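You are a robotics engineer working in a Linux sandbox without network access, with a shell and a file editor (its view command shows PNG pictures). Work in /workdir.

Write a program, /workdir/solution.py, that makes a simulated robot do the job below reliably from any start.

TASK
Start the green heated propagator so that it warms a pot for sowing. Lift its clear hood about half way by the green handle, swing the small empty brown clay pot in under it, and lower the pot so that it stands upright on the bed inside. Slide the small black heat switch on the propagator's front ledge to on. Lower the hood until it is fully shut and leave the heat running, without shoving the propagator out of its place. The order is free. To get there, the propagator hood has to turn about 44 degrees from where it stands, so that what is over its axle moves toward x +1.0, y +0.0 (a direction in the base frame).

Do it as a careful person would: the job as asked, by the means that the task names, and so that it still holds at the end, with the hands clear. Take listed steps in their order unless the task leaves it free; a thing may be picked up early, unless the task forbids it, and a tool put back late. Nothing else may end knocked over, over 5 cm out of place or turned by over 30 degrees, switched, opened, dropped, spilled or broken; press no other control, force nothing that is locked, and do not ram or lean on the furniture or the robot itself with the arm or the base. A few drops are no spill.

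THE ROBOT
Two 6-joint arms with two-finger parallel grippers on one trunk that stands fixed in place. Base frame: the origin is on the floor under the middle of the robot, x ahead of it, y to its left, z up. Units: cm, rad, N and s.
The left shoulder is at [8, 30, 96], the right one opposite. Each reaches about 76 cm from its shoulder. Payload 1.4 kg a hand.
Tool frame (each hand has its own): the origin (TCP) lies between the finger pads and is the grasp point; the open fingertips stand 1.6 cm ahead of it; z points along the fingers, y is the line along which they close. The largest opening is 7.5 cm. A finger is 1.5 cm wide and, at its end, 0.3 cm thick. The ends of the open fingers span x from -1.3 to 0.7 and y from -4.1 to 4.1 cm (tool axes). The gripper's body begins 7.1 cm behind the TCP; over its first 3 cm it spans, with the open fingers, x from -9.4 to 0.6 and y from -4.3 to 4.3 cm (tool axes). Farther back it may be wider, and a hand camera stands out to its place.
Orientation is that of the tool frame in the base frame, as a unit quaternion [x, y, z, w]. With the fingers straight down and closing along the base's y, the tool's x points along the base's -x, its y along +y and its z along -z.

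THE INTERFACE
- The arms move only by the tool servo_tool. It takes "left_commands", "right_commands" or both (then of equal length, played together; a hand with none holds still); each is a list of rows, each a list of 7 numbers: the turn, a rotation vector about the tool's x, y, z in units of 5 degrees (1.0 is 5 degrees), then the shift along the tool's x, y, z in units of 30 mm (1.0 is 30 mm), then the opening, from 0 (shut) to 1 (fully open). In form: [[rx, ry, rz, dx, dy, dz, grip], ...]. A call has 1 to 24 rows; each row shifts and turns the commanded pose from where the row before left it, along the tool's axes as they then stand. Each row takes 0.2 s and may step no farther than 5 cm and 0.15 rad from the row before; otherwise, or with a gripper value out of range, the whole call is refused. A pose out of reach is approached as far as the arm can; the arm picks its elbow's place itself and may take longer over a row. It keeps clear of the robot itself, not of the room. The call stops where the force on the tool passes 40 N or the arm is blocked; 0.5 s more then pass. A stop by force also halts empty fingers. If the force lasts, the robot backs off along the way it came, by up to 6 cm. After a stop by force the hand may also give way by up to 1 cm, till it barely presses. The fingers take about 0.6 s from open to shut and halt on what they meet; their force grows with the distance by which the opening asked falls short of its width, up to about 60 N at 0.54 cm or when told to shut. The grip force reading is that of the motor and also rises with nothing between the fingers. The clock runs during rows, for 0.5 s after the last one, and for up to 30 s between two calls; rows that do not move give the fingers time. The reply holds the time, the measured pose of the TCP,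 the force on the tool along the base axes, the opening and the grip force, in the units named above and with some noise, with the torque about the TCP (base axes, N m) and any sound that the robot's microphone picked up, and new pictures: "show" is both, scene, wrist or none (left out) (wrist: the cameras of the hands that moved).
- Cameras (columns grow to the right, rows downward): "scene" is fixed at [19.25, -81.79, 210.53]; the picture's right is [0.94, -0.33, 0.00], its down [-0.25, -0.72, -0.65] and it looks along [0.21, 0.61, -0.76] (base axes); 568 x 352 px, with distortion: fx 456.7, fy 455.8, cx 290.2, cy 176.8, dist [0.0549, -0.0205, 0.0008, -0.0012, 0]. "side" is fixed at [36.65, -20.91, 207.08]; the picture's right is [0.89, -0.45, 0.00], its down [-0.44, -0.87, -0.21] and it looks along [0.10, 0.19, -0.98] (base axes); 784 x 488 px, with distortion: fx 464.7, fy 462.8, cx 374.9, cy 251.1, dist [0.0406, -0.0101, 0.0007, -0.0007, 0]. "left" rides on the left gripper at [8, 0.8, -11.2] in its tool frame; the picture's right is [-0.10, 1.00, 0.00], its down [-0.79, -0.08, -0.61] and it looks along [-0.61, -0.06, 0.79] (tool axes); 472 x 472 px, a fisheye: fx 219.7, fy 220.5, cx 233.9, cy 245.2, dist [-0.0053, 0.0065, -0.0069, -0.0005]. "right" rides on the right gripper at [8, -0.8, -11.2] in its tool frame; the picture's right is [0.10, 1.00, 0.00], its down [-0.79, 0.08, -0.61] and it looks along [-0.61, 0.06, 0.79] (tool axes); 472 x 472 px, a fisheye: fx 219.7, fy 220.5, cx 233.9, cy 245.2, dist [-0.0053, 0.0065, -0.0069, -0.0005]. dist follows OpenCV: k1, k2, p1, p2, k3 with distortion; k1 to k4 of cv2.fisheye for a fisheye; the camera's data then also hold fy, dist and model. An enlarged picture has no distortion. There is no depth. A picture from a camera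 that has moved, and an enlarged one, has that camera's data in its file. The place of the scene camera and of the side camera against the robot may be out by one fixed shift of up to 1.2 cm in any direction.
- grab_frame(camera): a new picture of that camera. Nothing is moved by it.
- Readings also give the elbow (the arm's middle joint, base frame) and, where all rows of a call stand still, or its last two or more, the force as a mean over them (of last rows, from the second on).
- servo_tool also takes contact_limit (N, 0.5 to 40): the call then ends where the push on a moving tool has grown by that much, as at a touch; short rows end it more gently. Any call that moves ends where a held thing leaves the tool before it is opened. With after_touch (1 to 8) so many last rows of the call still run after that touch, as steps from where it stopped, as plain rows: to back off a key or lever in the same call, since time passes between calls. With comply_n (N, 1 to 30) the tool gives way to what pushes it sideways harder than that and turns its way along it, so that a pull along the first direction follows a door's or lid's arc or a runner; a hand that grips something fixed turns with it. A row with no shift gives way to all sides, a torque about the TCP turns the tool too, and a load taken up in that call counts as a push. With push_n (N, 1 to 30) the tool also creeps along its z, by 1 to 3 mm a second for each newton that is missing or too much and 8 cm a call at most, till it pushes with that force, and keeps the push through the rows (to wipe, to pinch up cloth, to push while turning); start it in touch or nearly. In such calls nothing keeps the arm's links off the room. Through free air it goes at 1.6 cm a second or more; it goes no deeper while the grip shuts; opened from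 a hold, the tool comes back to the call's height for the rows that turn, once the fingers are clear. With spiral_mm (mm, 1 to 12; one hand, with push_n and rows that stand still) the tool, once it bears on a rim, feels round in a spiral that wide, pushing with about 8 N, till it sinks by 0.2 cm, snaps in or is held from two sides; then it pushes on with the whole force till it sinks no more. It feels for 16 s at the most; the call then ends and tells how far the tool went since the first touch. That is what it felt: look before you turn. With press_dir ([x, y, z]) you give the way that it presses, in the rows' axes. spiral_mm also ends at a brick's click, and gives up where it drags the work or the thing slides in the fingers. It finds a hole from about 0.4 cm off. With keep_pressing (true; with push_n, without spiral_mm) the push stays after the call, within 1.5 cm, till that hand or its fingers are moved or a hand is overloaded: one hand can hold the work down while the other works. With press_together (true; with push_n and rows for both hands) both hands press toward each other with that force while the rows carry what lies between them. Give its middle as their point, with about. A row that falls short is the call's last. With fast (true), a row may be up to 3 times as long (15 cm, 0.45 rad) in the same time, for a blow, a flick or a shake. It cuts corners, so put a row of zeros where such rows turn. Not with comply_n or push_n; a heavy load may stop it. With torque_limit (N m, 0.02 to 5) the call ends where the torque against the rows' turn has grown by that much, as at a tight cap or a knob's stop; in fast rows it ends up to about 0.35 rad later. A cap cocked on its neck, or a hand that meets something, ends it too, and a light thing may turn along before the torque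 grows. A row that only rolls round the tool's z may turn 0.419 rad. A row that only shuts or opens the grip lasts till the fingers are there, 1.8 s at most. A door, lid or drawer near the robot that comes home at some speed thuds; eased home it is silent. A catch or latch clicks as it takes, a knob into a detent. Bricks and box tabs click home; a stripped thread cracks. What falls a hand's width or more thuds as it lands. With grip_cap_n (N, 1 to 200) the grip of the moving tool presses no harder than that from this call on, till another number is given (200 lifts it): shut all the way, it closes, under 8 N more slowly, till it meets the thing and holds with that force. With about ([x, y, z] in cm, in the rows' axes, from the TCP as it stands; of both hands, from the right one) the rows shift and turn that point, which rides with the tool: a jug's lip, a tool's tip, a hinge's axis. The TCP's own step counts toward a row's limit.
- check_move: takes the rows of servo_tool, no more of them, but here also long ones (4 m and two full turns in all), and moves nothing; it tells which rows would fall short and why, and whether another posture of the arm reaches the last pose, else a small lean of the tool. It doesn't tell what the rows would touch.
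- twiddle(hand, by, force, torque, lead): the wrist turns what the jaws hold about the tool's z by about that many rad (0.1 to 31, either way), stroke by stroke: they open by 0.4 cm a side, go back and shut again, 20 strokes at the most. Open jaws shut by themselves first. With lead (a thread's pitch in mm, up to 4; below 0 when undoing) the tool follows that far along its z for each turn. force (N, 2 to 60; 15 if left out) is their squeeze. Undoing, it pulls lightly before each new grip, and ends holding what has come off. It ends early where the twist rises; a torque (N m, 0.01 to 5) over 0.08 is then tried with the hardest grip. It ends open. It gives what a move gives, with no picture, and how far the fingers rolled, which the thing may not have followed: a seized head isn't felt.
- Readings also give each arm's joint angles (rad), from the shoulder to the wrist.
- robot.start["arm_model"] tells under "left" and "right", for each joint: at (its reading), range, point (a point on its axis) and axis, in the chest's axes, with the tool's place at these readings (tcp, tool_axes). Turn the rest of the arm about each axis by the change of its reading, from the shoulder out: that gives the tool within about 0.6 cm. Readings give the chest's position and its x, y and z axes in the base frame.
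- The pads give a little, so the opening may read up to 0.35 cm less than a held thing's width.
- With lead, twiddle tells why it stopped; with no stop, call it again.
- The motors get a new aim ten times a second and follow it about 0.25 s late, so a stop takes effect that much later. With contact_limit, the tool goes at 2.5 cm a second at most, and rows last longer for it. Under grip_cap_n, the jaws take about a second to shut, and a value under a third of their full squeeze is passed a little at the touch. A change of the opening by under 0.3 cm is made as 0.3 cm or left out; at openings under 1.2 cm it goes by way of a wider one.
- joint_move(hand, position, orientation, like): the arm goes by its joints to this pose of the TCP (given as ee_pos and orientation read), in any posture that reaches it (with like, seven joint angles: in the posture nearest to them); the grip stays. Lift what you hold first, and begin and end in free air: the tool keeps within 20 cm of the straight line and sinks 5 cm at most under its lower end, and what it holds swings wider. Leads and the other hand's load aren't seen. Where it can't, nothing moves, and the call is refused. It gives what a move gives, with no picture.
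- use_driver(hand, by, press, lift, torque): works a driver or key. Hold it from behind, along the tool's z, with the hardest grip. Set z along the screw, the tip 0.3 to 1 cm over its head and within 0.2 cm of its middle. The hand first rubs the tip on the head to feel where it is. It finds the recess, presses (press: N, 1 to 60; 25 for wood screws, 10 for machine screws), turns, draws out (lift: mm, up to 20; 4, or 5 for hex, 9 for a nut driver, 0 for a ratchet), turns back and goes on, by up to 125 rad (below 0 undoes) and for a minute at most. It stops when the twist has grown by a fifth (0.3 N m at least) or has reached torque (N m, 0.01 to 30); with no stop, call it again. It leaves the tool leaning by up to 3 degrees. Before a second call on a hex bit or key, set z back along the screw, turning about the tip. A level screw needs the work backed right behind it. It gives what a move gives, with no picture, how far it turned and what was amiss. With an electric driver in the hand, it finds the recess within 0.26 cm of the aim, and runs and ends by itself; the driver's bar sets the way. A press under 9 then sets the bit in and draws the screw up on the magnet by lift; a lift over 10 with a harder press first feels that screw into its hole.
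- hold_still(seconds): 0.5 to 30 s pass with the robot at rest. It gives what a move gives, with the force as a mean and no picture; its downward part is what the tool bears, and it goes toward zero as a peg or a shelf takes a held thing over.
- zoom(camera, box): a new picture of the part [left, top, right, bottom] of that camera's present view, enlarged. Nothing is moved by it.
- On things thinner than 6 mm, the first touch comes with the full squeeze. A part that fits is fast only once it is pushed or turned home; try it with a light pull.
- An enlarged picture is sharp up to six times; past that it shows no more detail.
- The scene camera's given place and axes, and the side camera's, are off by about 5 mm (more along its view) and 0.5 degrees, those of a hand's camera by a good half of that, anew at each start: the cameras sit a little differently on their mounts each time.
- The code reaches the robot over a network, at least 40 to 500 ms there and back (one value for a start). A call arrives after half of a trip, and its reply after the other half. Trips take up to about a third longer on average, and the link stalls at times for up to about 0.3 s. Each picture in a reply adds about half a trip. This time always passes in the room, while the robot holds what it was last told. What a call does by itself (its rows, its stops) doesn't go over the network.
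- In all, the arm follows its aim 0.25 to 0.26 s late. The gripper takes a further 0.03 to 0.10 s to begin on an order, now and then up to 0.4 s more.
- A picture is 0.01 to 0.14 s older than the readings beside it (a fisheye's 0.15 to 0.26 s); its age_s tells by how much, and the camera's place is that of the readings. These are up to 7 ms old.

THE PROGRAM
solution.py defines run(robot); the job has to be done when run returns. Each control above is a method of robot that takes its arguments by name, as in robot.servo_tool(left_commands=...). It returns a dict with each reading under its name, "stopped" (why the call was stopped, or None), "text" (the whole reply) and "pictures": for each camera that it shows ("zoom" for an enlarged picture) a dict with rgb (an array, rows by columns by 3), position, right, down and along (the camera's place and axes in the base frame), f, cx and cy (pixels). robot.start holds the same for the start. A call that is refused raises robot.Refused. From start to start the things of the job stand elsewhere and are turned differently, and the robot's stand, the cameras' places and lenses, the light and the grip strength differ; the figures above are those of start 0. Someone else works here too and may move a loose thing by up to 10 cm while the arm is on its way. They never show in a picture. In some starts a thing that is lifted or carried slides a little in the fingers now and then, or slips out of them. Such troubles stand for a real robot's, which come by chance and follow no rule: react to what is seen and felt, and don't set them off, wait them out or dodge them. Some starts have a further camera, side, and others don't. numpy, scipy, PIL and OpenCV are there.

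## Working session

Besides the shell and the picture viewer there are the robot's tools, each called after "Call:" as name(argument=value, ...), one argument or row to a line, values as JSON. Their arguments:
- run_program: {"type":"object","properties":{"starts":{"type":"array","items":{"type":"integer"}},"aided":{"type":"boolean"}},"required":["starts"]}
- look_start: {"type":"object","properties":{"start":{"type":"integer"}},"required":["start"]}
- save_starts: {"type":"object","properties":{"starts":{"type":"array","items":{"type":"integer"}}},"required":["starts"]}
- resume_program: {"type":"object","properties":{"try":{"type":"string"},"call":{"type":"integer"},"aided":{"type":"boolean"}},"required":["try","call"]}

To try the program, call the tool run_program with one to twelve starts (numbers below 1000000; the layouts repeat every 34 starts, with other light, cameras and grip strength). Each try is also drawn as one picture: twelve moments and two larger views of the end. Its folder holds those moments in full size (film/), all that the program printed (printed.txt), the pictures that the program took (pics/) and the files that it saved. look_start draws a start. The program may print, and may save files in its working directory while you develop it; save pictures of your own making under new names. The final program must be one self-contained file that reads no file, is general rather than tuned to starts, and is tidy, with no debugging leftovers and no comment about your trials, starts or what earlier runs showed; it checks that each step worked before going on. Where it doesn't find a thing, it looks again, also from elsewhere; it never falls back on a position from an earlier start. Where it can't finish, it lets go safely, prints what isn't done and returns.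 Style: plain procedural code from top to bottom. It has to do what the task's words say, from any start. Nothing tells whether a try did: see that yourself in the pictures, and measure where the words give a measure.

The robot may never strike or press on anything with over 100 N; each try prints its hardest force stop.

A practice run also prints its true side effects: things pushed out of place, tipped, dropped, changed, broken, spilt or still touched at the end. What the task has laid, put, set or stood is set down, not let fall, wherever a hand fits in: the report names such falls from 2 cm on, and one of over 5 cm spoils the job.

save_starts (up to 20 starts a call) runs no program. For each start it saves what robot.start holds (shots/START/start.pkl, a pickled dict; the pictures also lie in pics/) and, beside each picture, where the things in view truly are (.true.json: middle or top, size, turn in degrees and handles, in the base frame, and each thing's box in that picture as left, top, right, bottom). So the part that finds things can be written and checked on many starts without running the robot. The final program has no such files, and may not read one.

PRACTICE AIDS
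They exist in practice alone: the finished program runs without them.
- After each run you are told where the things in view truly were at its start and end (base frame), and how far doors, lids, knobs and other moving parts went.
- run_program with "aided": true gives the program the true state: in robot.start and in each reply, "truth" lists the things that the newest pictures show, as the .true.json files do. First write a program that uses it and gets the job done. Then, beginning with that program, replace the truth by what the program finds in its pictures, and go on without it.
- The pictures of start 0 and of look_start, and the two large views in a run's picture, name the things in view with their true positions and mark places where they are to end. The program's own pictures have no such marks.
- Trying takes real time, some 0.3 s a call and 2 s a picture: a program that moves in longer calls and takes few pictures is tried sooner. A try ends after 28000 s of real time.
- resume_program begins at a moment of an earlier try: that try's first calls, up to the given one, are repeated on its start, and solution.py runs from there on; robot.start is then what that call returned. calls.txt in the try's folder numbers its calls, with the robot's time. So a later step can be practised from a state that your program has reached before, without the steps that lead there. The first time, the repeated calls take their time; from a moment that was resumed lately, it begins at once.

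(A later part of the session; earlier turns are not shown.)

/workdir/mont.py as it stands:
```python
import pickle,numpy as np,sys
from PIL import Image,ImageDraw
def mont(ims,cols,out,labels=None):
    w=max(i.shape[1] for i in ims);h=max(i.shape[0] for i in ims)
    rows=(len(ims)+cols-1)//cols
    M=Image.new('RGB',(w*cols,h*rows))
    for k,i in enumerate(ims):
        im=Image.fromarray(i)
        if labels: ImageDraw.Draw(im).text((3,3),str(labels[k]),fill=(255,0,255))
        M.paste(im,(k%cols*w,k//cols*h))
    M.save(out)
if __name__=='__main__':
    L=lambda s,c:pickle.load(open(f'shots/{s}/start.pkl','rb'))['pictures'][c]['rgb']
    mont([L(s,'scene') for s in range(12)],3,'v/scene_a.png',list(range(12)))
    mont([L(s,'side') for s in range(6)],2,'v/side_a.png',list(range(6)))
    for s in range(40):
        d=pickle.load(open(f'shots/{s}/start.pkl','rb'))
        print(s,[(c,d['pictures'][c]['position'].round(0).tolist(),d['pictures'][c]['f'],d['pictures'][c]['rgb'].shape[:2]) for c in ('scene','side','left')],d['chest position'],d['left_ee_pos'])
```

Call:
run_program(
  starts=[2049,2050,2055,2068,3101,4242,5150,7777,12345,40404,271828,999983],
)

```text
start 2049: the program ran to its end; ended at 140 s after 108 calls; force stops 0; side effects: none; picture: runs/019_start2049/film.png
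truly, at the start (base frame, cm): propagator hood middle [70.7, 18.0, 102.8], turned to -0.0 degrees (shut 0.0, open 100.0); clay pot middle [60.9, -44.0, 90.5], turned 99.0 degrees; propagator bed top [71.0, 18.0, 89.8], turned 0.0 degrees; heat switch middle [54.0, 12.5, 92.9], slid to 0.0 (shut 0.0, open 1.4); broad bean seed middle [53.6, -14.1, 87.7], turned -13.0 degrees; broad bean seed middle [53.6, -11.9, 87.7], turned 3.0 degrees; bean saucer middle [55.0, -13.0, 88.0], turned 0.0 degrees; broad bean seed middle [56.4, -14.1, 87.7], turned 2.0 degrees; broad bean seed middle [56.4, -11.9, 87.7], turned -12.0 degrees; heated propagator middle [69.0, 18.0, 90.7], turned 0.0 degrees; soaking saucer middle [59.0, 63.0, 89.0], turned 0.0 degrees; top chest drawer middle [69.3, 50.0, 74.4], slid to 0.0 (shut 0.0, open 44.5); vent slider middle [71.0, 15.5, 106.7], slid to 0.0 (shut 0.0, open 4.8); right store cupboard door middle [50.7, -47.7, 49.0], turned to 0.0 degrees (shut 0.0, open 108.0)
truly, at the end (base frame, cm): propagator hood middle [70.6, 18.1, 102.8], turned to -0.0 degrees (shut 0.0, open 100.0); clay pot middle [67.7, 7.1, 93.3], turned 115.0 degrees; propagator bed top [70.9, 18.1, 89.8], turned 0.0 degrees; heat switch middle [53.9, 11.2, 92.9], slid to 1.4 (shut 0.0, open 1.4); broad bean seed middle [53.6, -14.1, 87.7], turned -13.0 degrees; broad bean seed middle [53.6, -11.9, 87.7], turned 3.0 degrees; bean saucer middle [55.0, -13.0, 88.0], turned 0.0 degrees; broad bean seed middle [56.4, -14.1, 87.7], turned 2.0 degrees; broad bean seed middle [56.4, -11.9, 87.7], turned -12.0 degrees; vent slider middle [70.9, 15.6, 106.7], slid to 0.0 (shut 0.0, open 4.8); heated propagator middle [68.9, 18.1, 90.7], turned 0.0 degrees
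truly, parts that move: propagator hood turns from 0 (shut) to 100 (open) degrees: -0 at the start, -0 to 45.9 on the way, -0 at the end; heat switch slides from 0 (shut) to 14 (open) mm: 0 at the start, 0 to 14 on the way, 14 at the end; top chest drawer slides from 0 (shut) to 445 (open) mm: 0 at the start, 0 to 0 on the way, 0 at the end; vent slider slides from 0 (shut) to 48 (open) mm: 0 at the start, 0 to 0 on the way, 0 at the end; right store cupboard door turns from 0 (shut) to 108 (open) degrees: 0 at the start, 0 to 0 on the way, 0 at the end

start 2050: the program ran to its end; ended at 155 s after 114 calls; force stops 0; side effects: none; picture: runs/019_start2050/film.png
truly, at the start (base frame, cm): propagator hood middle [70.7, 33.0, 102.8], turned to -0.0 degrees (shut 0.0, open 100.0); clay pot middle [55.7, -27.8, 90.5], turned -99.0 degrees; propagator bed top [71.0, 33.0, 89.8], turned 0.0 degrees; heat switch middle [54.0, 27.5, 92.9], slid to 0.0 (shut 0.0, open 1.4); heated propagator middle [69.0, 33.0, 90.7], turned 0.0 degrees; broad bean seed middle [53.6, 3.1, 87.7], turned 3.0 degrees; broad bean seed middle [56.4, 3.1, 87.7], turned -12.0 degrees; bean saucer middle [55.0, 2.0, 88.0], turned 0.0 degrees; broad bean seed middle [53.6, 0.9, 87.7], turned -13.0 degrees; broad bean seed middle [56.4, 0.9, 87.7], turned 2.0 degrees; vent slider middle [71.0, 30.5, 106.7], slid to 0.0 (shut 0.0, open 4.8); right store cupboard door middle [50.7, -32.7, 49.0], turned to 0.0 degrees (shut 0.0, open 108.0); left store cupboard door middle [50.7, 12.3, 49.0], turned to 0.0 degrees (shut 0.0, open 108.0)
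truly, at the end (base frame, cm): propagator hood middle [70.2, 33.1, 102.8], turned to -0.0 degrees (shut 0.0, open 100.0); clay pot middle [62.6, 18.3, 93.3], turned -97.0 degrees; propagator bed top [70.5, 33.0, 89.8], turned 0.0 degrees; heat switch middle [53.5, 26.2, 92.9], slid to 1.4 (shut 0.0, open 1.4); vent slider middle [70.5, 30.5, 106.7], slid to 0.0 (shut 0.0, open 4.8); broad bean seed middle [53.6, 3.1, 87.7], turned 3.0 degrees; heated propagator middle [68.5, 33.0, 90.7], turned 0.0 degrees; broad bean seed middle [56.4, 3.1, 87.7], turned -12.0 degrees; bean saucer middle [55.0, 2.0, 88.0], turned 0.0 degrees; broad bean seed middle [53.6, 0.9, 87.7], turned -13.0 degrees; broad bean seed middle [56.4, 0.9, 87.7], turned 2.0 degrees
truly, parts that move: propagator hood turns from 0 (shut) to 100 (open) degrees: -0 at the start, -0 to 46.3 on the way, -0 at the end; heat switch slides from 0 (shut) to 14 (open) mm: 0 at the start, 0 to 14 on the way, 14 at the end; vent slider slides from 0 (shut) to 48 (open) mm: 0 at the start, 0 to 0 on the way, 0 at the end; right store cupboard door turns from 0 (shut) to 108 (open) degrees: 0 at the start, 0 to 0 on the way, 0 at the end; left store cupboard door turns from 0 (shut) to 108 (open) degrees: 0 at the start, 0 to 0 on the way, 0 at the end; top chest drawer slides from 0 (shut) to 445 (open) mm: 0 at the start, 0 to 0 on the way, 0 at the end

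start 2055: the program ran to its end; ended at 164 s after 114 calls; force stops 0; side effects: none; picture: runs/019_start2055/film.png
truly, at the start (base frame, cm): propagator hood middle [70.7, 28.0, 102.8], turned to -0.0 degrees (shut 0.0, open 100.0); clay pot middle [65.3, -33.0, 90.5], turned -144.0 degrees; propagator bed top [71.0, 28.0, 89.8], turned 0.0 degrees; heat switch middle [54.0, 22.5, 92.9], slid to 0.0 (shut 0.0, open 1.4); broad bean seed middle [53.6, -4.1, 87.7], turned -13.0 degrees; broad bean seed middle [56.4, -4.1, 87.7], turned 2.0 degrees; bean saucer middle [55.0, -3.0, 88.0], turned 0.0 degrees; broad bean seed middle [53.6, -1.9, 87.7], turned 3.0 degrees; broad bean seed middle [56.4, -1.9, 87.7], turned -12.0 degrees; heated propagator middle [69.0, 28.0, 90.7], turned 0.0 degrees; right store cupboard door middle [50.7, -37.7, 49.0], turned to 0.0 degrees (shut 0.0, open 108.0); vent slider middle [71.0, 25.5, 106.7], slid to 0.0 (shut 0.0, open 4.8)
truly, at the end (base frame, cm): propagator hood middle [70.7, 28.3, 102.8], turned to -0.0 degrees (shut 0.0, open 100.0); clay pot middle [63.6, 14.3, 93.3], turned -133.0 degrees; propagator bed top [71.0, 28.3, 89.8], turned -1.0 degrees; heat switch middle [53.9, 21.6, 92.9], slid to 1.4 (shut 0.0, open 1.4); vent slider middle [71.0, 25.8, 106.7], slid to 0.0 (shut 0.0, open 4.8); broad bean seed middle [53.6, -4.1, 87.7], turned -13.0 degrees; bean saucer middle [55.0, -3.0, 88.0], turned 0.0 degrees; broad bean seed middle [56.4, -4.1, 87.7], turned 2.0 degrees; heated propagator middle [69.0, 28.3, 90.7], turned -1.0 degrees; broad bean seed middle [53.6, -1.9, 87.7], turned 3.0 degrees; broad bean seed middle [56.4, -1.9, 87.7], turned -12.0 degrees
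truly, parts that move: propagator hood turns from 0 (shut) to 100 (open) degrees: -0 at the start, -0 to 46.6 on the way, -0 at the end; heat switch slides from 0 (shut) to 14 (open) mm: 0 at the start, 0 to 14 on the way, 14 at the end; right store cupboard door turns from 0 (shut) to 108 (open) degrees: 0 at the start, 0 to 0 on the way, 0 at the end; vent slider slides from 0 (shut) to 48 (open) mm: 0 at the start, 0 to 0 on the way, 0 at the end; top chest drawer slides from 0 (shut) to 445 (open) mm: 0 at the start, 0 to 0 on the way, 0 at the end

start 2068: the program ran to its end; ended at 153 s after 113 calls; force stops 0; side effects: none; picture: runs/019_start2068/film.png
truly, at the start (base frame, cm): propagator hood middle [70.7, 23.0, 102.8], turned to -0.0 degrees (shut 0.0, open 100.0); clay pot middle [68.9, -36.3, 90.5], turned 25.0 degrees; propagator bed top [71.0, 23.0, 89.8], turned 0.0 degrees; heat switch middle [54.0, 17.5, 92.9], slid to 0.0 (shut 0.0, open 1.4); broad bean seed middle [53.6, -9.1, 87.7], turned -13.0 degrees; broad bean seed middle [56.4, -9.1, 87.7], turned 2.0 degrees; bean saucer middle [55.0, -8.0, 88.0], turned 0.0 degrees; broad bean seed middle [53.6, -6.9, 87.7], turned 3.0 degrees; broad bean seed middle [56.4, -6.9, 87.7], turned -12.0 degrees; heated propagator middle [69.0, 23.0, 90.7], turned 0.0 degrees; vent slider middle [71.0, 20.5, 106.7], slid to 0.0 (shut 0.0, open 4.8); top chest drawer middle [69.3, 55.0, 74.4], slid to 0.0 (shut 0.0, open 44.5); soaking saucer middle [59.0, 68.0, 89.0], turned 0.0 degrees; right store cupboard door middle [50.7, -42.7, 49.0], turned to 0.0 degrees (shut 0.0, open 108.0)
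truly, at the end (base frame, cm): propagator hood middle [70.7, 23.1, 102.8], turned to -0.0 degrees (shut 0.0, open 100.0); clay pot middle [63.9, 9.4, 93.3], turned 47.0 degrees; propagator bed top [71.0, 23.1, 89.8], turned 0.0 degrees; heat switch middle [53.9, 16.2, 92.9], slid to 1.4 (shut 0.0, open 1.4); broad bean seed middle [53.6, -9.1, 87.7], turned -13.0 degrees; broad bean seed middle [53.6, -6.9, 87.7], turned 3.0 degrees; bean saucer middle [55.0, -8.0, 88.0], turned 0.0 degrees; broad bean seed middle [56.4, -9.1, 87.7], turned 2.0 degrees; vent slider middle [71.0, 20.6, 106.7], slid to 0.0 (shut 0.0, open 4.8); broad bean seed middle [56.4, -6.9, 87.7], turned -12.0 degrees; heated propagator middle [69.0, 23.1, 90.7], turned 0.0 degrees
truly, parts that move: propagator hood turns from 0 (shut) to 100 (open) degrees: -0 at the start, -0 to 46.1 on the way, -0 at the end; heat switch slides from 0 (shut) to 14 (open) mm: 0 at the start, 0 to 14 on the way, 14 at the end; vent slider slides from 0 (shut) to 48 (open) mm: 0 at the start, 0 to 0 on the way, 0 at the end; top chest drawer slides from 0 (shut) to 445 (open) mm: 0 at the start, 0 to 0 on the way, 0 at the end; right store cupboard door turns from 0 (shut) to 108 (open) degrees: 0 at the start, 0 to 0 on the way, 0 at the end

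start 3101: the program ran to its end; ended at 159 s after 122 calls; force stops 0; side effects: none; picture: runs/019_start3101/film.png
truly, at the start (base frame, cm): propagator hood middle [70.7, 23.0, 102.8], turned to -0.0 degrees (shut 0.0, open 100.0); clay pot middle [59.1, -30.6, 90.5], turned 10.0 degrees; propagator bed top [71.0, 23.0, 89.8], turned 0.0 degrees; heat switch middle [54.0, 17.5, 92.9], slid to 0.0 (shut 0.0, open 1.4); broad bean seed middle [53.6, -9.1, 87.7], turned -13.0 degrees; broad bean seed middle [56.4, -9.1, 87.7], turned 2.0 degrees; bean saucer middle [55.0, -8.0, 88.0], turned 0.0 degrees; broad bean seed middle [53.6, -6.9, 87.7], turned 3.0 degrees; broad bean seed middle [56.4, -6.9, 87.7], turned -12.0 degrees; heated propagator middle [69.0, 23.0, 90.7], turned 0.0 degrees; vent slider middle [71.0, 20.5, 106.7], slid to 0.0 (shut 0.0, open 4.8); top chest drawer middle [69.3, 55.0, 74.4], slid to 0.0 (shut 0.0, open 44.5); soaking saucer middle [59.0, 68.0, 89.0], turned 0.0 degrees; right store cupboard door middle [50.7, -42.7, 49.0], turned to 0.0 degrees (shut 0.0, open 108.0)
truly, at the end (base frame, cm): propagator hood middle [71.0, 23.0, 102.8], turned to -0.0 degrees (shut 0.0, open 100.0); clay pot middle [65.1, 10.9, 93.3], turned 41.0 degrees; propagator bed top [71.3, 23.0, 89.8], turned 0.0 degrees; heat switch middle [54.3, 16.1, 92.9], slid to 1.4 (shut 0.0, open 1.4); broad bean seed middle [53.6, -9.1, 87.7], turned -13.0 degrees; broad bean seed middle [53.6, -6.9, 87.7], turned 3.0 degrees; bean saucer middle [55.0, -8.0, 88.0], turned 0.0 degrees; broad bean seed middle [56.4, -9.1, 87.7], turned 2.0 degrees; vent slider middle [71.3, 20.5, 106.7], slid to 0.0 (shut 0.0, open 4.8); broad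 bean seed middle [56.4, -6.9, 87.7], turned -12.0 degrees; heated propagator middle [69.3, 23.0, 90.7], turned 0.0 degrees
truly, parts that move: propagator hood turns from 0 (shut) to 100 (open) degrees: -0 at the start, -0 to 46.4 on the way, -0 at the end; heat switch slides from 0 (shut) to 14 (open) mm: 0 at the start, 0 to 14 on the way, 14 at the end; vent slider slides from 0 (shut) to 48 (open) mm: 0 at the start, 0 to 0 on the way, 0 at the end; top chest drawer slides from 0 (shut) to 445 (open) mm: 0 at the start, 0 to 0 on the way, 0 at the end; right store cupboard door turns from 0 (shut) to 108 (open) degrees: 0 at the start, 0 to 0 on the way, 0 at the end

start 4242: the program ran to its end; ended at 169 s after 123 calls; force stops 0; side effects: none; picture: runs/019_start4242/film.png
truly, at the start (base frame, cm): propagator hood middle [70.7, 23.0, 102.8], turned to -0.0 degrees (shut 0.0, open 100.0); clay pot middle [63.9, -38.6, 90.5], turned -163.0 degrees; propagator bed top [71.0, 23.0, 89.8], turned 0.0 degrees; heat switch middle [54.0, 17.5, 92.9], slid to 0.0 (shut 0.0, open 1.4); broad bean seed middle [53.6, -9.1, 87.7], turned -13.0 degrees; broad bean seed middle [56.4, -9.1, 87.7], turned 2.0 degrees; bean saucer middle [55.0, -8.0, 88.0], turned 0.0 degrees; broad bean seed middle [53.6, -6.9, 87.7], turned 3.0 degrees; broad bean seed middle [56.4, -6.9, 87.7], turned -12.0 degrees; heated propagator middle [69.0, 23.0, 90.7], turned 0.0 degrees; vent slider middle [71.0, 20.5, 106.7], slid to 0.0 (shut 0.0, open 4.8); top chest drawer middle [69.3, 55.0, 74.4], slid to 0.0 (shut 0.0, open 44.5); soaking saucer middle [59.0, 68.0, 89.0], turned 0.0 degrees; right store cupboard door middle [50.7, -42.7, 49.0], turned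 to 0.0 degrees (shut 0.0, open 108.0)
truly, at the end (base frame, cm): propagator hood middle [70.4, 23.1, 102.8], turned to -0.0 degrees (shut 0.0, open 100.0); clay pot middle [62.7, 9.1, 93.3], turned -132.0 degrees; propagator bed top [70.7, 23.1, 89.8], turned 0.0 degrees; heat switch middle [53.7, 16.2, 92.9], slid to 1.4 (shut 0.0, open 1.4); broad bean seed middle [53.6, -9.1, 87.7], turned -13.0 degrees; broad bean seed middle [53.6, -6.9, 87.7], turned 3.0 degrees; bean saucer middle [55.0, -8.0, 88.0], turned 0.0 degrees; vent slider middle [70.7, 20.6, 106.7], slid to 0.0 (shut 0.0, open 4.8); broad bean seed middle [56.4, -9.1, 87.7], turned 2.0 degrees; broad bean seed middle [56.4, -6.9, 87.7], turned -12.0 degrees; heated propagator middle [68.7, 23.1, 90.7], turned 0.0 degrees
truly, parts that move: propagator hood turns from 0 (shut) to 100 (open) degrees: -0 at the start, -0 to 46.4 on the way, -0 at the end; heat switch slides from 0 (shut) to 14 (open) mm: 0 at the start, 0 to 14 on the way, 14 at the end; vent slider slides from 0 (shut) to 48 (open) mm: 0 at the start, 0 to 0 on the way, 0 at the end; top chest drawer slides from 0 (shut) to 445 (open) mm: 0 at the start, 0 to 0 on the way, 0 at the end; right store cupboard door turns from 0 (shut) to 108 (open) degrees: 0 at the start, 0 to 0 on the way, 0 at the end

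start 5150: the program ran to its end; ended at 154 s after 113 calls; force stops 0; side effects: none; picture: runs/019_start5150/film.png
truly, at the start (base frame, cm): propagator hood middle [70.7, 28.0, 102.8], turned to -0.0 degrees (shut 0.0, open 100.0); clay pot middle [53.3, -28.6, 90.5], turned 147.0 degrees; propagator bed top [71.0, 28.0, 89.8], turned 0.0 degrees; heat switch middle [54.0, 22.5, 92.9], slid to 0.0 (shut 0.0, open 1.4); broad bean seed middle [53.6, -4.1, 87.7], turned -13.0 degrees; broad bean seed middle [56.4, -4.1, 87.7], turned 2.0 degrees; bean saucer middle [55.0, -3.0, 88.0], turned 0.0 degrees; broad bean seed middle [53.6, -1.9, 87.7], turned 3.0 degrees; broad bean seed middle [56.4, -1.9, 87.7], turned -12.0 degrees; heated propagator middle [69.0, 28.0, 90.7], turned 0.0 degrees; right store cupboard door middle [50.7, -37.7, 49.0], turned to 0.0 degrees (shut 0.0, open 108.0); vent slider middle [71.0, 25.5, 106.7], slid to 0.0 (shut 0.0, open 4.8)
truly, at the end (base frame, cm): propagator hood middle [70.2, 28.1, 102.8], turned to -0.0 degrees (shut 0.0, open 100.0); clay pot middle [63.3, 14.1, 93.3], turned 162.0 degrees; propagator bed top [70.4, 28.0, 89.8], turned 0.0 degrees; heat switch middle [53.4, 21.2, 92.9], slid to 1.4 (shut 0.0, open 1.4); vent slider middle [70.4, 25.5, 106.7], slid to 0.0 (shut 0.0, open 4.8); broad bean seed middle [53.6, -4.1, 87.7], turned -13.0 degrees; bean saucer middle [55.0, -3.0, 88.0], turned 0.0 degrees; broad bean seed middle [56.4, -4.1, 87.7], turned 2.0 degrees; broad bean seed middle [53.6, -1.9, 87.7], turned 3.0 degrees; heated propagator middle [68.4, 28.1, 90.7], turned 0.0 degrees; broad bean seed middle [56.4, -1.9, 87.7], turned -12.0 degrees
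truly, parts that move: propagator hood turns from 0 (shut) to 100 (open) degrees: -0 at the start, -0 to 46.1 on the way, -0 at the end; heat switch slides from 0 (shut) to 14 (open) mm: 0 at the start, 0 to 14 on the way, 14 at the end; right store cupboard door turns from 0 (shut) to 108 (open) degrees: 0 at the start, 0 to 0 on the way, 0 at the end; vent slider slides from 0 (shut) to 48 (open) mm: 0 at the start, 0 to 0 on the way, 0 at the end; top chest drawer slides from 0 (shut) to 445 (open) mm: 0 at the start, 0 to 0 on the way, 0 at the end

start 7777: the program ran to its end; ended at 157 s after 110 calls; force stops 0; side effects: none; picture: runs/019_start7777/film.png
truly, at the start (base frame, cm): propagator hood middle [70.7, 23.0, 102.8], turned to -0.0 degrees (shut 0.0, open 100.0); clay pot middle [54.1, -35.4, 90.5], turned 156.0 degrees; heat switch middle [54.0, 17.5, 92.9], slid to 0.0 (shut 0.0, open 1.4); broad bean seed middle [53.6, -9.1, 87.7], turned -13.0 degrees; broad bean seed middle [56.4, -9.1, 87.7], turned 2.0 degrees; bean saucer middle [55.0, -8.0, 88.0], turned 0.0 degrees; broad bean seed middle [53.6, -6.9, 87.7], turned 3.0 degrees; broad bean seed middle [56.4, -6.9, 87.7], turned -12.0 degrees; heated propagator middle [69.0, 23.0, 90.7], turned 0.0 degrees; vent slider middle [71.0, 20.5, 106.7], slid to 0.0 (shut 0.0, open 4.8); top chest drawer middle [69.3, 55.0, 74.4], slid to 0.0 (shut 0.0, open 44.5); soaking saucer middle [59.0, 68.0, 89.0], turned 0.0 degrees; right store cupboard door middle [50.7, -42.7, 49.0], turned to 0.0 degrees (shut 0.0, open 108.0)
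truly, at the end (base frame, cm): propagator hood middle [70.5, 23.1, 102.8], turned to -0.0 degrees (shut 0.0, open 100.0); clay pot middle [64.1, 10.5, 93.3], turned -176.0 degrees; heat switch middle [53.7, 16.2, 92.9], slid to 1.4 (shut 0.0, open 1.4); broad bean seed middle [53.6, -9.1, 87.7], turned -13.0 degrees; broad bean seed middle [53.6, -6.9, 87.7], turned 3.0 degrees; bean saucer middle [55.0, -8.0, 88.0], turned 0.0 degrees; vent slider middle [70.7, 20.6, 106.7], slid to 0.0 (shut 0.0, open 4.8); broad bean seed middle [56.4, -9.1, 87.7], turned 2.0 degrees; broad bean seed middle [56.4, -6.9, 87.7], turned -12.0 degrees; heated propagator middle [68.7, 23.1, 90.7], turned 0.0 degrees
truly, parts that move: propagator hood turns from 0 (shut) to 100 (open) degrees: -0 at the start, -0 to 46.3 on the way, -0 at the end; heat switch slides from 0 (shut) to 14 (open) mm: 0 at the start, 0 to 14 on the way, 14 at the end; vent slider slides from 0 (shut) to 48 (open) mm: 0 at the start, 0 to 0 on the way, 0 at the end; top chest drawer slides from 0 (shut) to 445 (open) mm: 0 at the start, 0 to 0 on the way, 0 at the end; right store cupboard door turns from 0 (shut) to 108 (open) degrees: 0 at the start, 0 to 0 on the way, 0 at the end

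start 12345: the program ran to its end; ended at 156 s after 114 calls; force stops 0; side effects: none; picture: runs/019_start12345/film.png
truly, at the start (base frame, cm): propagator hood middle [70.7, 23.0, 102.8], turned to -0.0 degrees (shut 0.0, open 100.0); clay pot middle [67.4, -34.2, 90.5], turned -111.0 degrees; heat switch middle [54.0, 17.5, 92.9], slid to 0.0 (shut 0.0, open 1.4); broad bean seed middle [53.6, -9.1, 87.7], turned -13.0 degrees; broad bean seed middle [56.4, -9.1, 87.7], turned 2.0 degrees; bean saucer middle [55.0, -8.0, 88.0], turned 0.0 degrees; broad bean seed middle [53.6, -6.9, 87.7], turned 3.0 degrees; broad bean seed middle [56.4, -6.9, 87.7], turned -12.0 degrees; heated propagator middle [69.0, 23.0, 90.7], turned 0.0 degrees; vent slider middle [71.0, 20.5, 106.7], slid to 0.0 (shut 0.0, open 4.8); top chest drawer middle [69.3, 55.0, 74.4], slid to 0.0 (shut 0.0, open 44.5); soaking saucer middle [59.0, 68.0, 89.0], turned 0.0 degrees; right store cupboard door middle [50.7, -42.7, 49.0], turned to 0.0 degrees (shut 0.0, open 108.0)
truly, at the end (base frame, cm): propagator hood middle [70.7, 23.1, 102.8], turned to -0.0 degrees (shut 0.0, open 100.0); clay pot middle [64.7, 11.1, 93.3], turned -89.0 degrees; propagator bed top [71.0, 23.0, 89.8], turned 0.0 degrees; heat switch middle [54.0, 16.2, 92.9], slid to 1.4 (shut 0.0, open 1.4); broad bean seed middle [53.6, -9.1, 87.7], turned -13.0 degrees; broad bean seed middle [53.6, -6.9, 87.7], turned 3.0 degrees; bean saucer middle [55.0, -8.0, 88.0], turned 0.0 degrees; broad bean seed middle [56.4, -9.1, 87.7], turned 2.0 degrees; vent slider middle [71.0, 20.5, 106.7], slid to 0.0 (shut 0.0, open 4.8); broad bean seed middle [56.4, -6.9, 87.7], turned -12.0 degrees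; heated propagator middle [69.0, 23.0, 90.7], turned 0.0 degrees
truly, parts that move: propagator hood turns from 0 (shut) to 100 (open) degrees: -0 at the start, -0 to 46.4 on the way, -0 at the end; heat switch slides from 0 (shut) to 14 (open) mm: 0 at the start, 0 to 14 on the way, 14 at the end; vent slider slides from 0 (shut) to 48 (open) mm: 0 at the start, 0 to 0 on the way, 0 at the end; top chest drawer slides from 0 (shut) to 445 (open) mm: 0 at the start, 0 to 0 on the way, 0 at the end; right store cupboard door turns from 0 (shut) to 108 (open) degrees: 0 at the start, 0 to 0 on the way, 0 at the end

start 40404: the program ran to its end; ended at 153 s after 113 calls; force stops 0; side effects: none; picture: runs/019_start40404/film.png
truly, at the start (base frame, cm): propagator hood middle [70.7, 23.0, 102.8], turned to -0.0 degrees (shut 0.0, open 100.0); clay pot middle [52.8, -42.2, 90.5], turned -90.0 degrees; propagator bed top [71.0, 23.0, 89.8], turned 0.0 degrees; heat switch middle [54.0, 17.5, 92.9], slid to 0.0 (shut 0.0, open 1.4); broad bean seed middle [53.6, -9.1, 87.7], turned -13.0 degrees; broad bean seed middle [56.4, -9.1, 87.7], turned 2.0 degrees; bean saucer middle [55.0, -8.0, 88.0], turned 0.0 degrees; broad bean seed middle [53.6, -6.9, 87.7], turned 3.0 degrees; broad bean seed middle [56.4, -6.9, 87.7], turned -12.0 degrees; heated propagator middle [69.0, 23.0, 90.7], turned 0.0 degrees; vent slider middle [71.0, 20.5, 106.7], slid to 0.0 (shut 0.0, open 4.8); top chest drawer middle [69.3, 55.0, 74.4], slid to 0.0 (shut 0.0, open 44.5); soaking saucer middle [59.0, 68.0, 89.0], turned 0.0 degrees; right store cupboard door middle [50.7, -42.7, 49.0], turned to 0.0 degrees (shut 0.0, open 108.0)
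truly, at the end (base frame, cm): propagator hood middle [70.5, 23.1, 102.8], turned to -0.0 degrees (shut 0.0, open 100.0); clay pot middle [62.8, 9.5, 93.3], turned -49.0 degrees; propagator bed top [70.8, 23.1, 89.8], turned 0.0 degrees; heat switch middle [53.7, 16.2, 92.9], slid to 1.4 (shut 0.0, open 1.4); broad bean seed middle [53.6, -9.1, 87.7], turned -13.0 degrees; broad bean seed middle [53.6, -6.9, 87.7], turned 3.0 degrees; bean saucer middle [55.0, -8.0, 88.0], turned 0.0 degrees; broad bean seed middle [56.4, -9.1, 87.7], turned 2.0 degrees; vent slider middle [70.8, 20.6, 106.7], slid to 0.0 (shut 0.0, open 4.8); broad bean seed middle [56.4, -6.9, 87.7], turned -12.0 degrees; heated propagator middle [68.8, 23.1, 90.7], turned 0.0 degrees
truly, parts that move: propagator hood turns from 0 (shut) to 100 (open) degrees: -0 at the start, -0 to 45.9 on the way, -0 at the end; heat switch slides from 0 (shut) to 14 (open) mm: 0 at the start, 0 to 14 on the way, 14 at the end; vent slider slides from 0 (shut) to 48 (open) mm: 0 at the start, 0 to 0 on the way, 0 at the end; top chest drawer slides from 0 (shut) to 445 (open) mm: 0 at the start, 0 to 0 on the way, 0 at the end; right store cupboard door turns from 0 (shut) to 108 (open) degrees: 0 at the start, 0 to 0 on the way, 0 at the end

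start 271828: the program ran to its end; ended at 136 s after 108 calls; force stops 0; side effects: none; picture: runs/019_start271828/film.png
truly, at the start (base frame, cm): propagator hood middle [70.7, 23.0, 102.8], turned to -0.0 degrees (shut 0.0, open 100.0); clay pot middle [56.4, -44.5, 90.5], turned -32.0 degrees; propagator bed top [71.0, 23.0, 89.8], turned 0.0 degrees; heat switch middle [54.0, 17.5, 92.9], slid to 0.0 (shut 0.0, open 1.4); broad bean seed middle [53.6, -9.1, 87.7], turned -13.0 degrees; broad bean seed middle [56.4, -9.1, 87.7], turned 2.0 degrees; bean saucer middle [55.0, -8.0, 88.0], turned 0.0 degrees; broad bean seed middle [53.6, -6.9, 87.7], turned 3.0 degrees; broad bean seed middle [56.4, -6.9, 87.7], turned -12.0 degrees; heated propagator middle [69.0, 23.0, 90.7], turned 0.0 degrees; vent slider middle [71.0, 20.5, 106.7], slid to 0.0 (shut 0.0, open 4.8); top chest drawer middle [69.3, 55.0, 74.4], slid to 0.0 (shut 0.0, open 44.5); right store cupboard door middle [50.7, -42.7, 49.0], turned to 0.0 degrees (shut 0.0, open 108.0); soaking saucer middle [59.0, 68.0, 89.0], turned 0.0 degrees
truly, at the end (base frame, cm): propagator hood middle [70.5, 23.1, 102.8], turned to -0.0 degrees (shut 0.0, open 100.0); clay pot middle [63.7, 9.9, 93.3], turned 8.0 degrees; propagator bed top [70.8, 23.1, 89.8], turned 0.0 degrees; heat switch middle [53.7, 16.2, 92.9], slid to 1.4 (shut 0.0, open 1.4); broad bean seed middle [53.6, -9.1, 87.7], turned -13.0 degrees; broad bean seed middle [53.6, -6.9, 87.7], turned 3.0 degrees; bean saucer middle [55.0, -8.0, 88.0], turned 0.0 degrees; broad bean seed middle [56.4, -9.1, 87.7], turned 2.0 degrees; vent slider middle [70.8, 20.6, 106.7], slid to 0.0 (shut 0.0, open 4.8); broad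 bean seed middle [56.4, -6.9, 87.7], turned -12.0 degrees; heated propagator middle [68.8, 23.1, 90.7], turned 0.0 degrees
truly, parts that move: propagator hood turns from 0 (shut) to 100 (open) degrees: -0 at the start, -0 to 46.2 on the way, -0 at the end; heat switch slides from 0 (shut) to 14 (open) mm: 0 at the start, 0 to 14 on the way, 14 at the end; vent slider slides from 0 (shut) to 48 (open) mm: 0 at the start, 0 to 0 on the way, 0 at the end; top chest drawer slides from 0 (shut) to 445 (open) mm: 0 at the start, 0 to 0 on the way, 0 at the end; right store cupboard door turns from 0 (shut) to 108 (open) degrees: 0 at the start, 0 to 0 on the way, 0 at the end

start 999983: the program ran to its end; ended at 167 s after 123 calls; force stops 0; side effects: none; picture: runs/019_start999983/film.png
truly, at the start (base frame, cm): propagator hood middle [70.7, 18.0, 102.8], turned to -0.0 degrees (shut 0.0, open 100.0); clay pot middle [60.9, -44.0, 90.5], turned 99.0 degrees; propagator bed top [71.0, 18.0, 89.8], turned 0.0 degrees; heat switch middle [54.0, 12.5, 92.9], slid to 0.0 (shut 0.0, open 1.4); broad bean seed middle [53.6, -14.1, 87.7], turned -13.0 degrees; broad bean seed middle [53.6, -11.9, 87.7], turned 3.0 degrees; bean saucer middle [55.0, -13.0, 88.0], turned 0.0 degrees; broad bean seed middle [56.4, -14.1, 87.7], turned 2.0 degrees; broad bean seed middle [56.4, -11.9, 87.7], turned -12.0 degrees; heated propagator middle [69.0, 18.0, 90.7], turned 0.0 degrees; soaking saucer middle [59.0, 63.0, 89.0], turned 0.0 degrees; top chest drawer middle [69.3, 50.0, 74.4], slid to 0.0 (shut 0.0, open 44.5); vent slider middle [71.0, 15.5, 106.7], slid to 0.0 (shut 0.0, open 4.8); right store cupboard door middle [50.7, -47.7, 49.0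], turned to 0.0 degrees (shut 0.0, open 108.0)
truly, at the end (base frame, cm): propagator hood middle [70.6, 18.1, 102.8], turned to -0.0 degrees (shut 0.0, open 100.0); clay pot middle [66.7, 7.1, 93.3], turned 133.0 degrees; propagator bed top [70.9, 18.0, 89.8], turned 0.0 degrees; heat switch middle [53.8, 11.2, 92.9], slid to 1.4 (shut 0.0, open 1.4); broad bean seed middle [53.6, -14.1, 87.7], turned -13.0 degrees; broad bean seed middle [53.6, -11.9, 87.7], turned 3.0 degrees; bean saucer middle [55.0, -13.0, 88.0], turned 0.0 degrees; broad bean seed middle [56.4, -14.1, 87.7], turned 2.0 degrees; broad bean seed middle [56.4, -11.9, 87.7], turned -12.0 degrees; vent slider middle [70.8, 15.5, 106.7], slid to 0.0 (shut 0.0, open 4.8); heated propagator middle [68.9, 18.0, 90.7], turned 0.0 degrees
truly, parts that move: propagator hood turns from 0 (shut) to 100 (open) degrees: -0 at the start, -0 to 46.5 on the way, -0 at the end; heat switch slides from 0 (shut) to 14 (open) mm: 0 at the start, 0 to 14 on the way, 14 at the end; top chest drawer slides from 0 (shut) to 445 (open) mm: 0 at the start, 0 to 0 on the way, 0 at the end; vent slider slides from 0 (shut) to 48 (open) mm: 0 at the start, 0 to 0 on the way, 0 at the end; right store cupboard door turns from 0 (shut) to 108 (open) degrees: 0 at the start, 0 to 0 on the way, 0 at the end
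```

```bash
cd /workdir && cat runs/019*/printed.txt | head; ls runs/019_start3101 runs/019_start3101/pics runs/019_start3101/film | tr '\n' ' '; echo; sed -n '48,56p' runs/019_start3101/calls.txt | cut -c1-200; cat $(ls runs/019_start3101/pics/*right.json | sed -n 4p) | cut -c1-600
cat > t13.py <<'E'
import glob,numpy as np
from PIL import Image
from mont import mont
R=sorted(glob.glob('runs/019_*'))
ld=lambda f,s:np.array(Image.open(f).convert('RGB').rotate(180).resize((s,s)))
mont([ld(sorted(glob.glob(r+'/pics/*left.png'))[-1],400) for r in R],4,'v/end19.png',[r[9:] for r in R])
ims=[];lab=[]
for s in (3101,4242,999983):
    fs=sorted(glob.glob(f'runs/019_start{s}/pics/*right.png'))[2:18];print(s,len(fs))
    fs+=[fs[-1]]*(16-len(fs))
    ims+=[ld(f,236) for f in fs];lab+=[f'{s} {f[-13:-10]}' for f in fs]
mont(ims,8,'v/long19.png',lab)
E
python t13.py
```

```text
runs/019_start3101: calls.txt film film.png pics printed.txt solution.py  runs/019_start3101/film: 00_0s.png 01_11s.png 02_25s.png 03_44s.png 04_56s.png 05_67s.png 06_79s.png 07_94s.png 08_106s.png 09_127s.png 10_143s.png 11_159s.png  runs/019_start3101/pics: 000_left.json 000_left.png 000_right.json 000_right.png 000_scene.json 000_scene.png 000_side.json 000_side.png 001_left.json 001_left.png 003_right.json 003_right.png 007_left.json 007_left.png 009_left.json 009_left.png 011_left.json 011_left.png 015_left.json 015_left.png 019_left.json 019_left.png 032_left.json 032_left.png 034_left.json 034_left.png 037_left.json 037_left.png 054_right.json 054_right.png 056_right.json 056_right.png 060_right.json 060_right.png 064_right.json 064_right.png 071_right.json 071_right.png 074_right.json 074_right.png 079_right.json 079_right.png 082_right.json 082_right.png 088_right.json 088_right.png 092_right.json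 092_right.png 095_right.json 095_right.png 099_right.json 099_right.png 100_right.json 100_right.png 104_right.json 104_right.png 119_right.json 119_right.png 142_left.json 142_left.png 144_left.json 144_left.png 
48 59.8 s check_move
49 62.1 s servo_tool
50 62.2 s grab_frame
51 63.8 s servo_tool
52 65.0 s servo_tool
53 66.0 s servo_tool
54 66.2 s grab_frame
55 67.3 s servo_tool
56 70.3 s servo_tool
{"position": [23.58, -29.74, 115.24], "right": [-0.0847, 0.9954, -0.0449], "down": [0.3825, 0.074, 0.921], "along": [0.92, 0.0609, -0.387], "f": 219.7, "cx": 233.9, "cy": 245.2, "fy": 220.5, "dist": [-0.0053, 0.0065, -0.0069, -0.0005], "model": "fisheye", "age_s": 0.205}
3101 15
4242 16
999983 15
```

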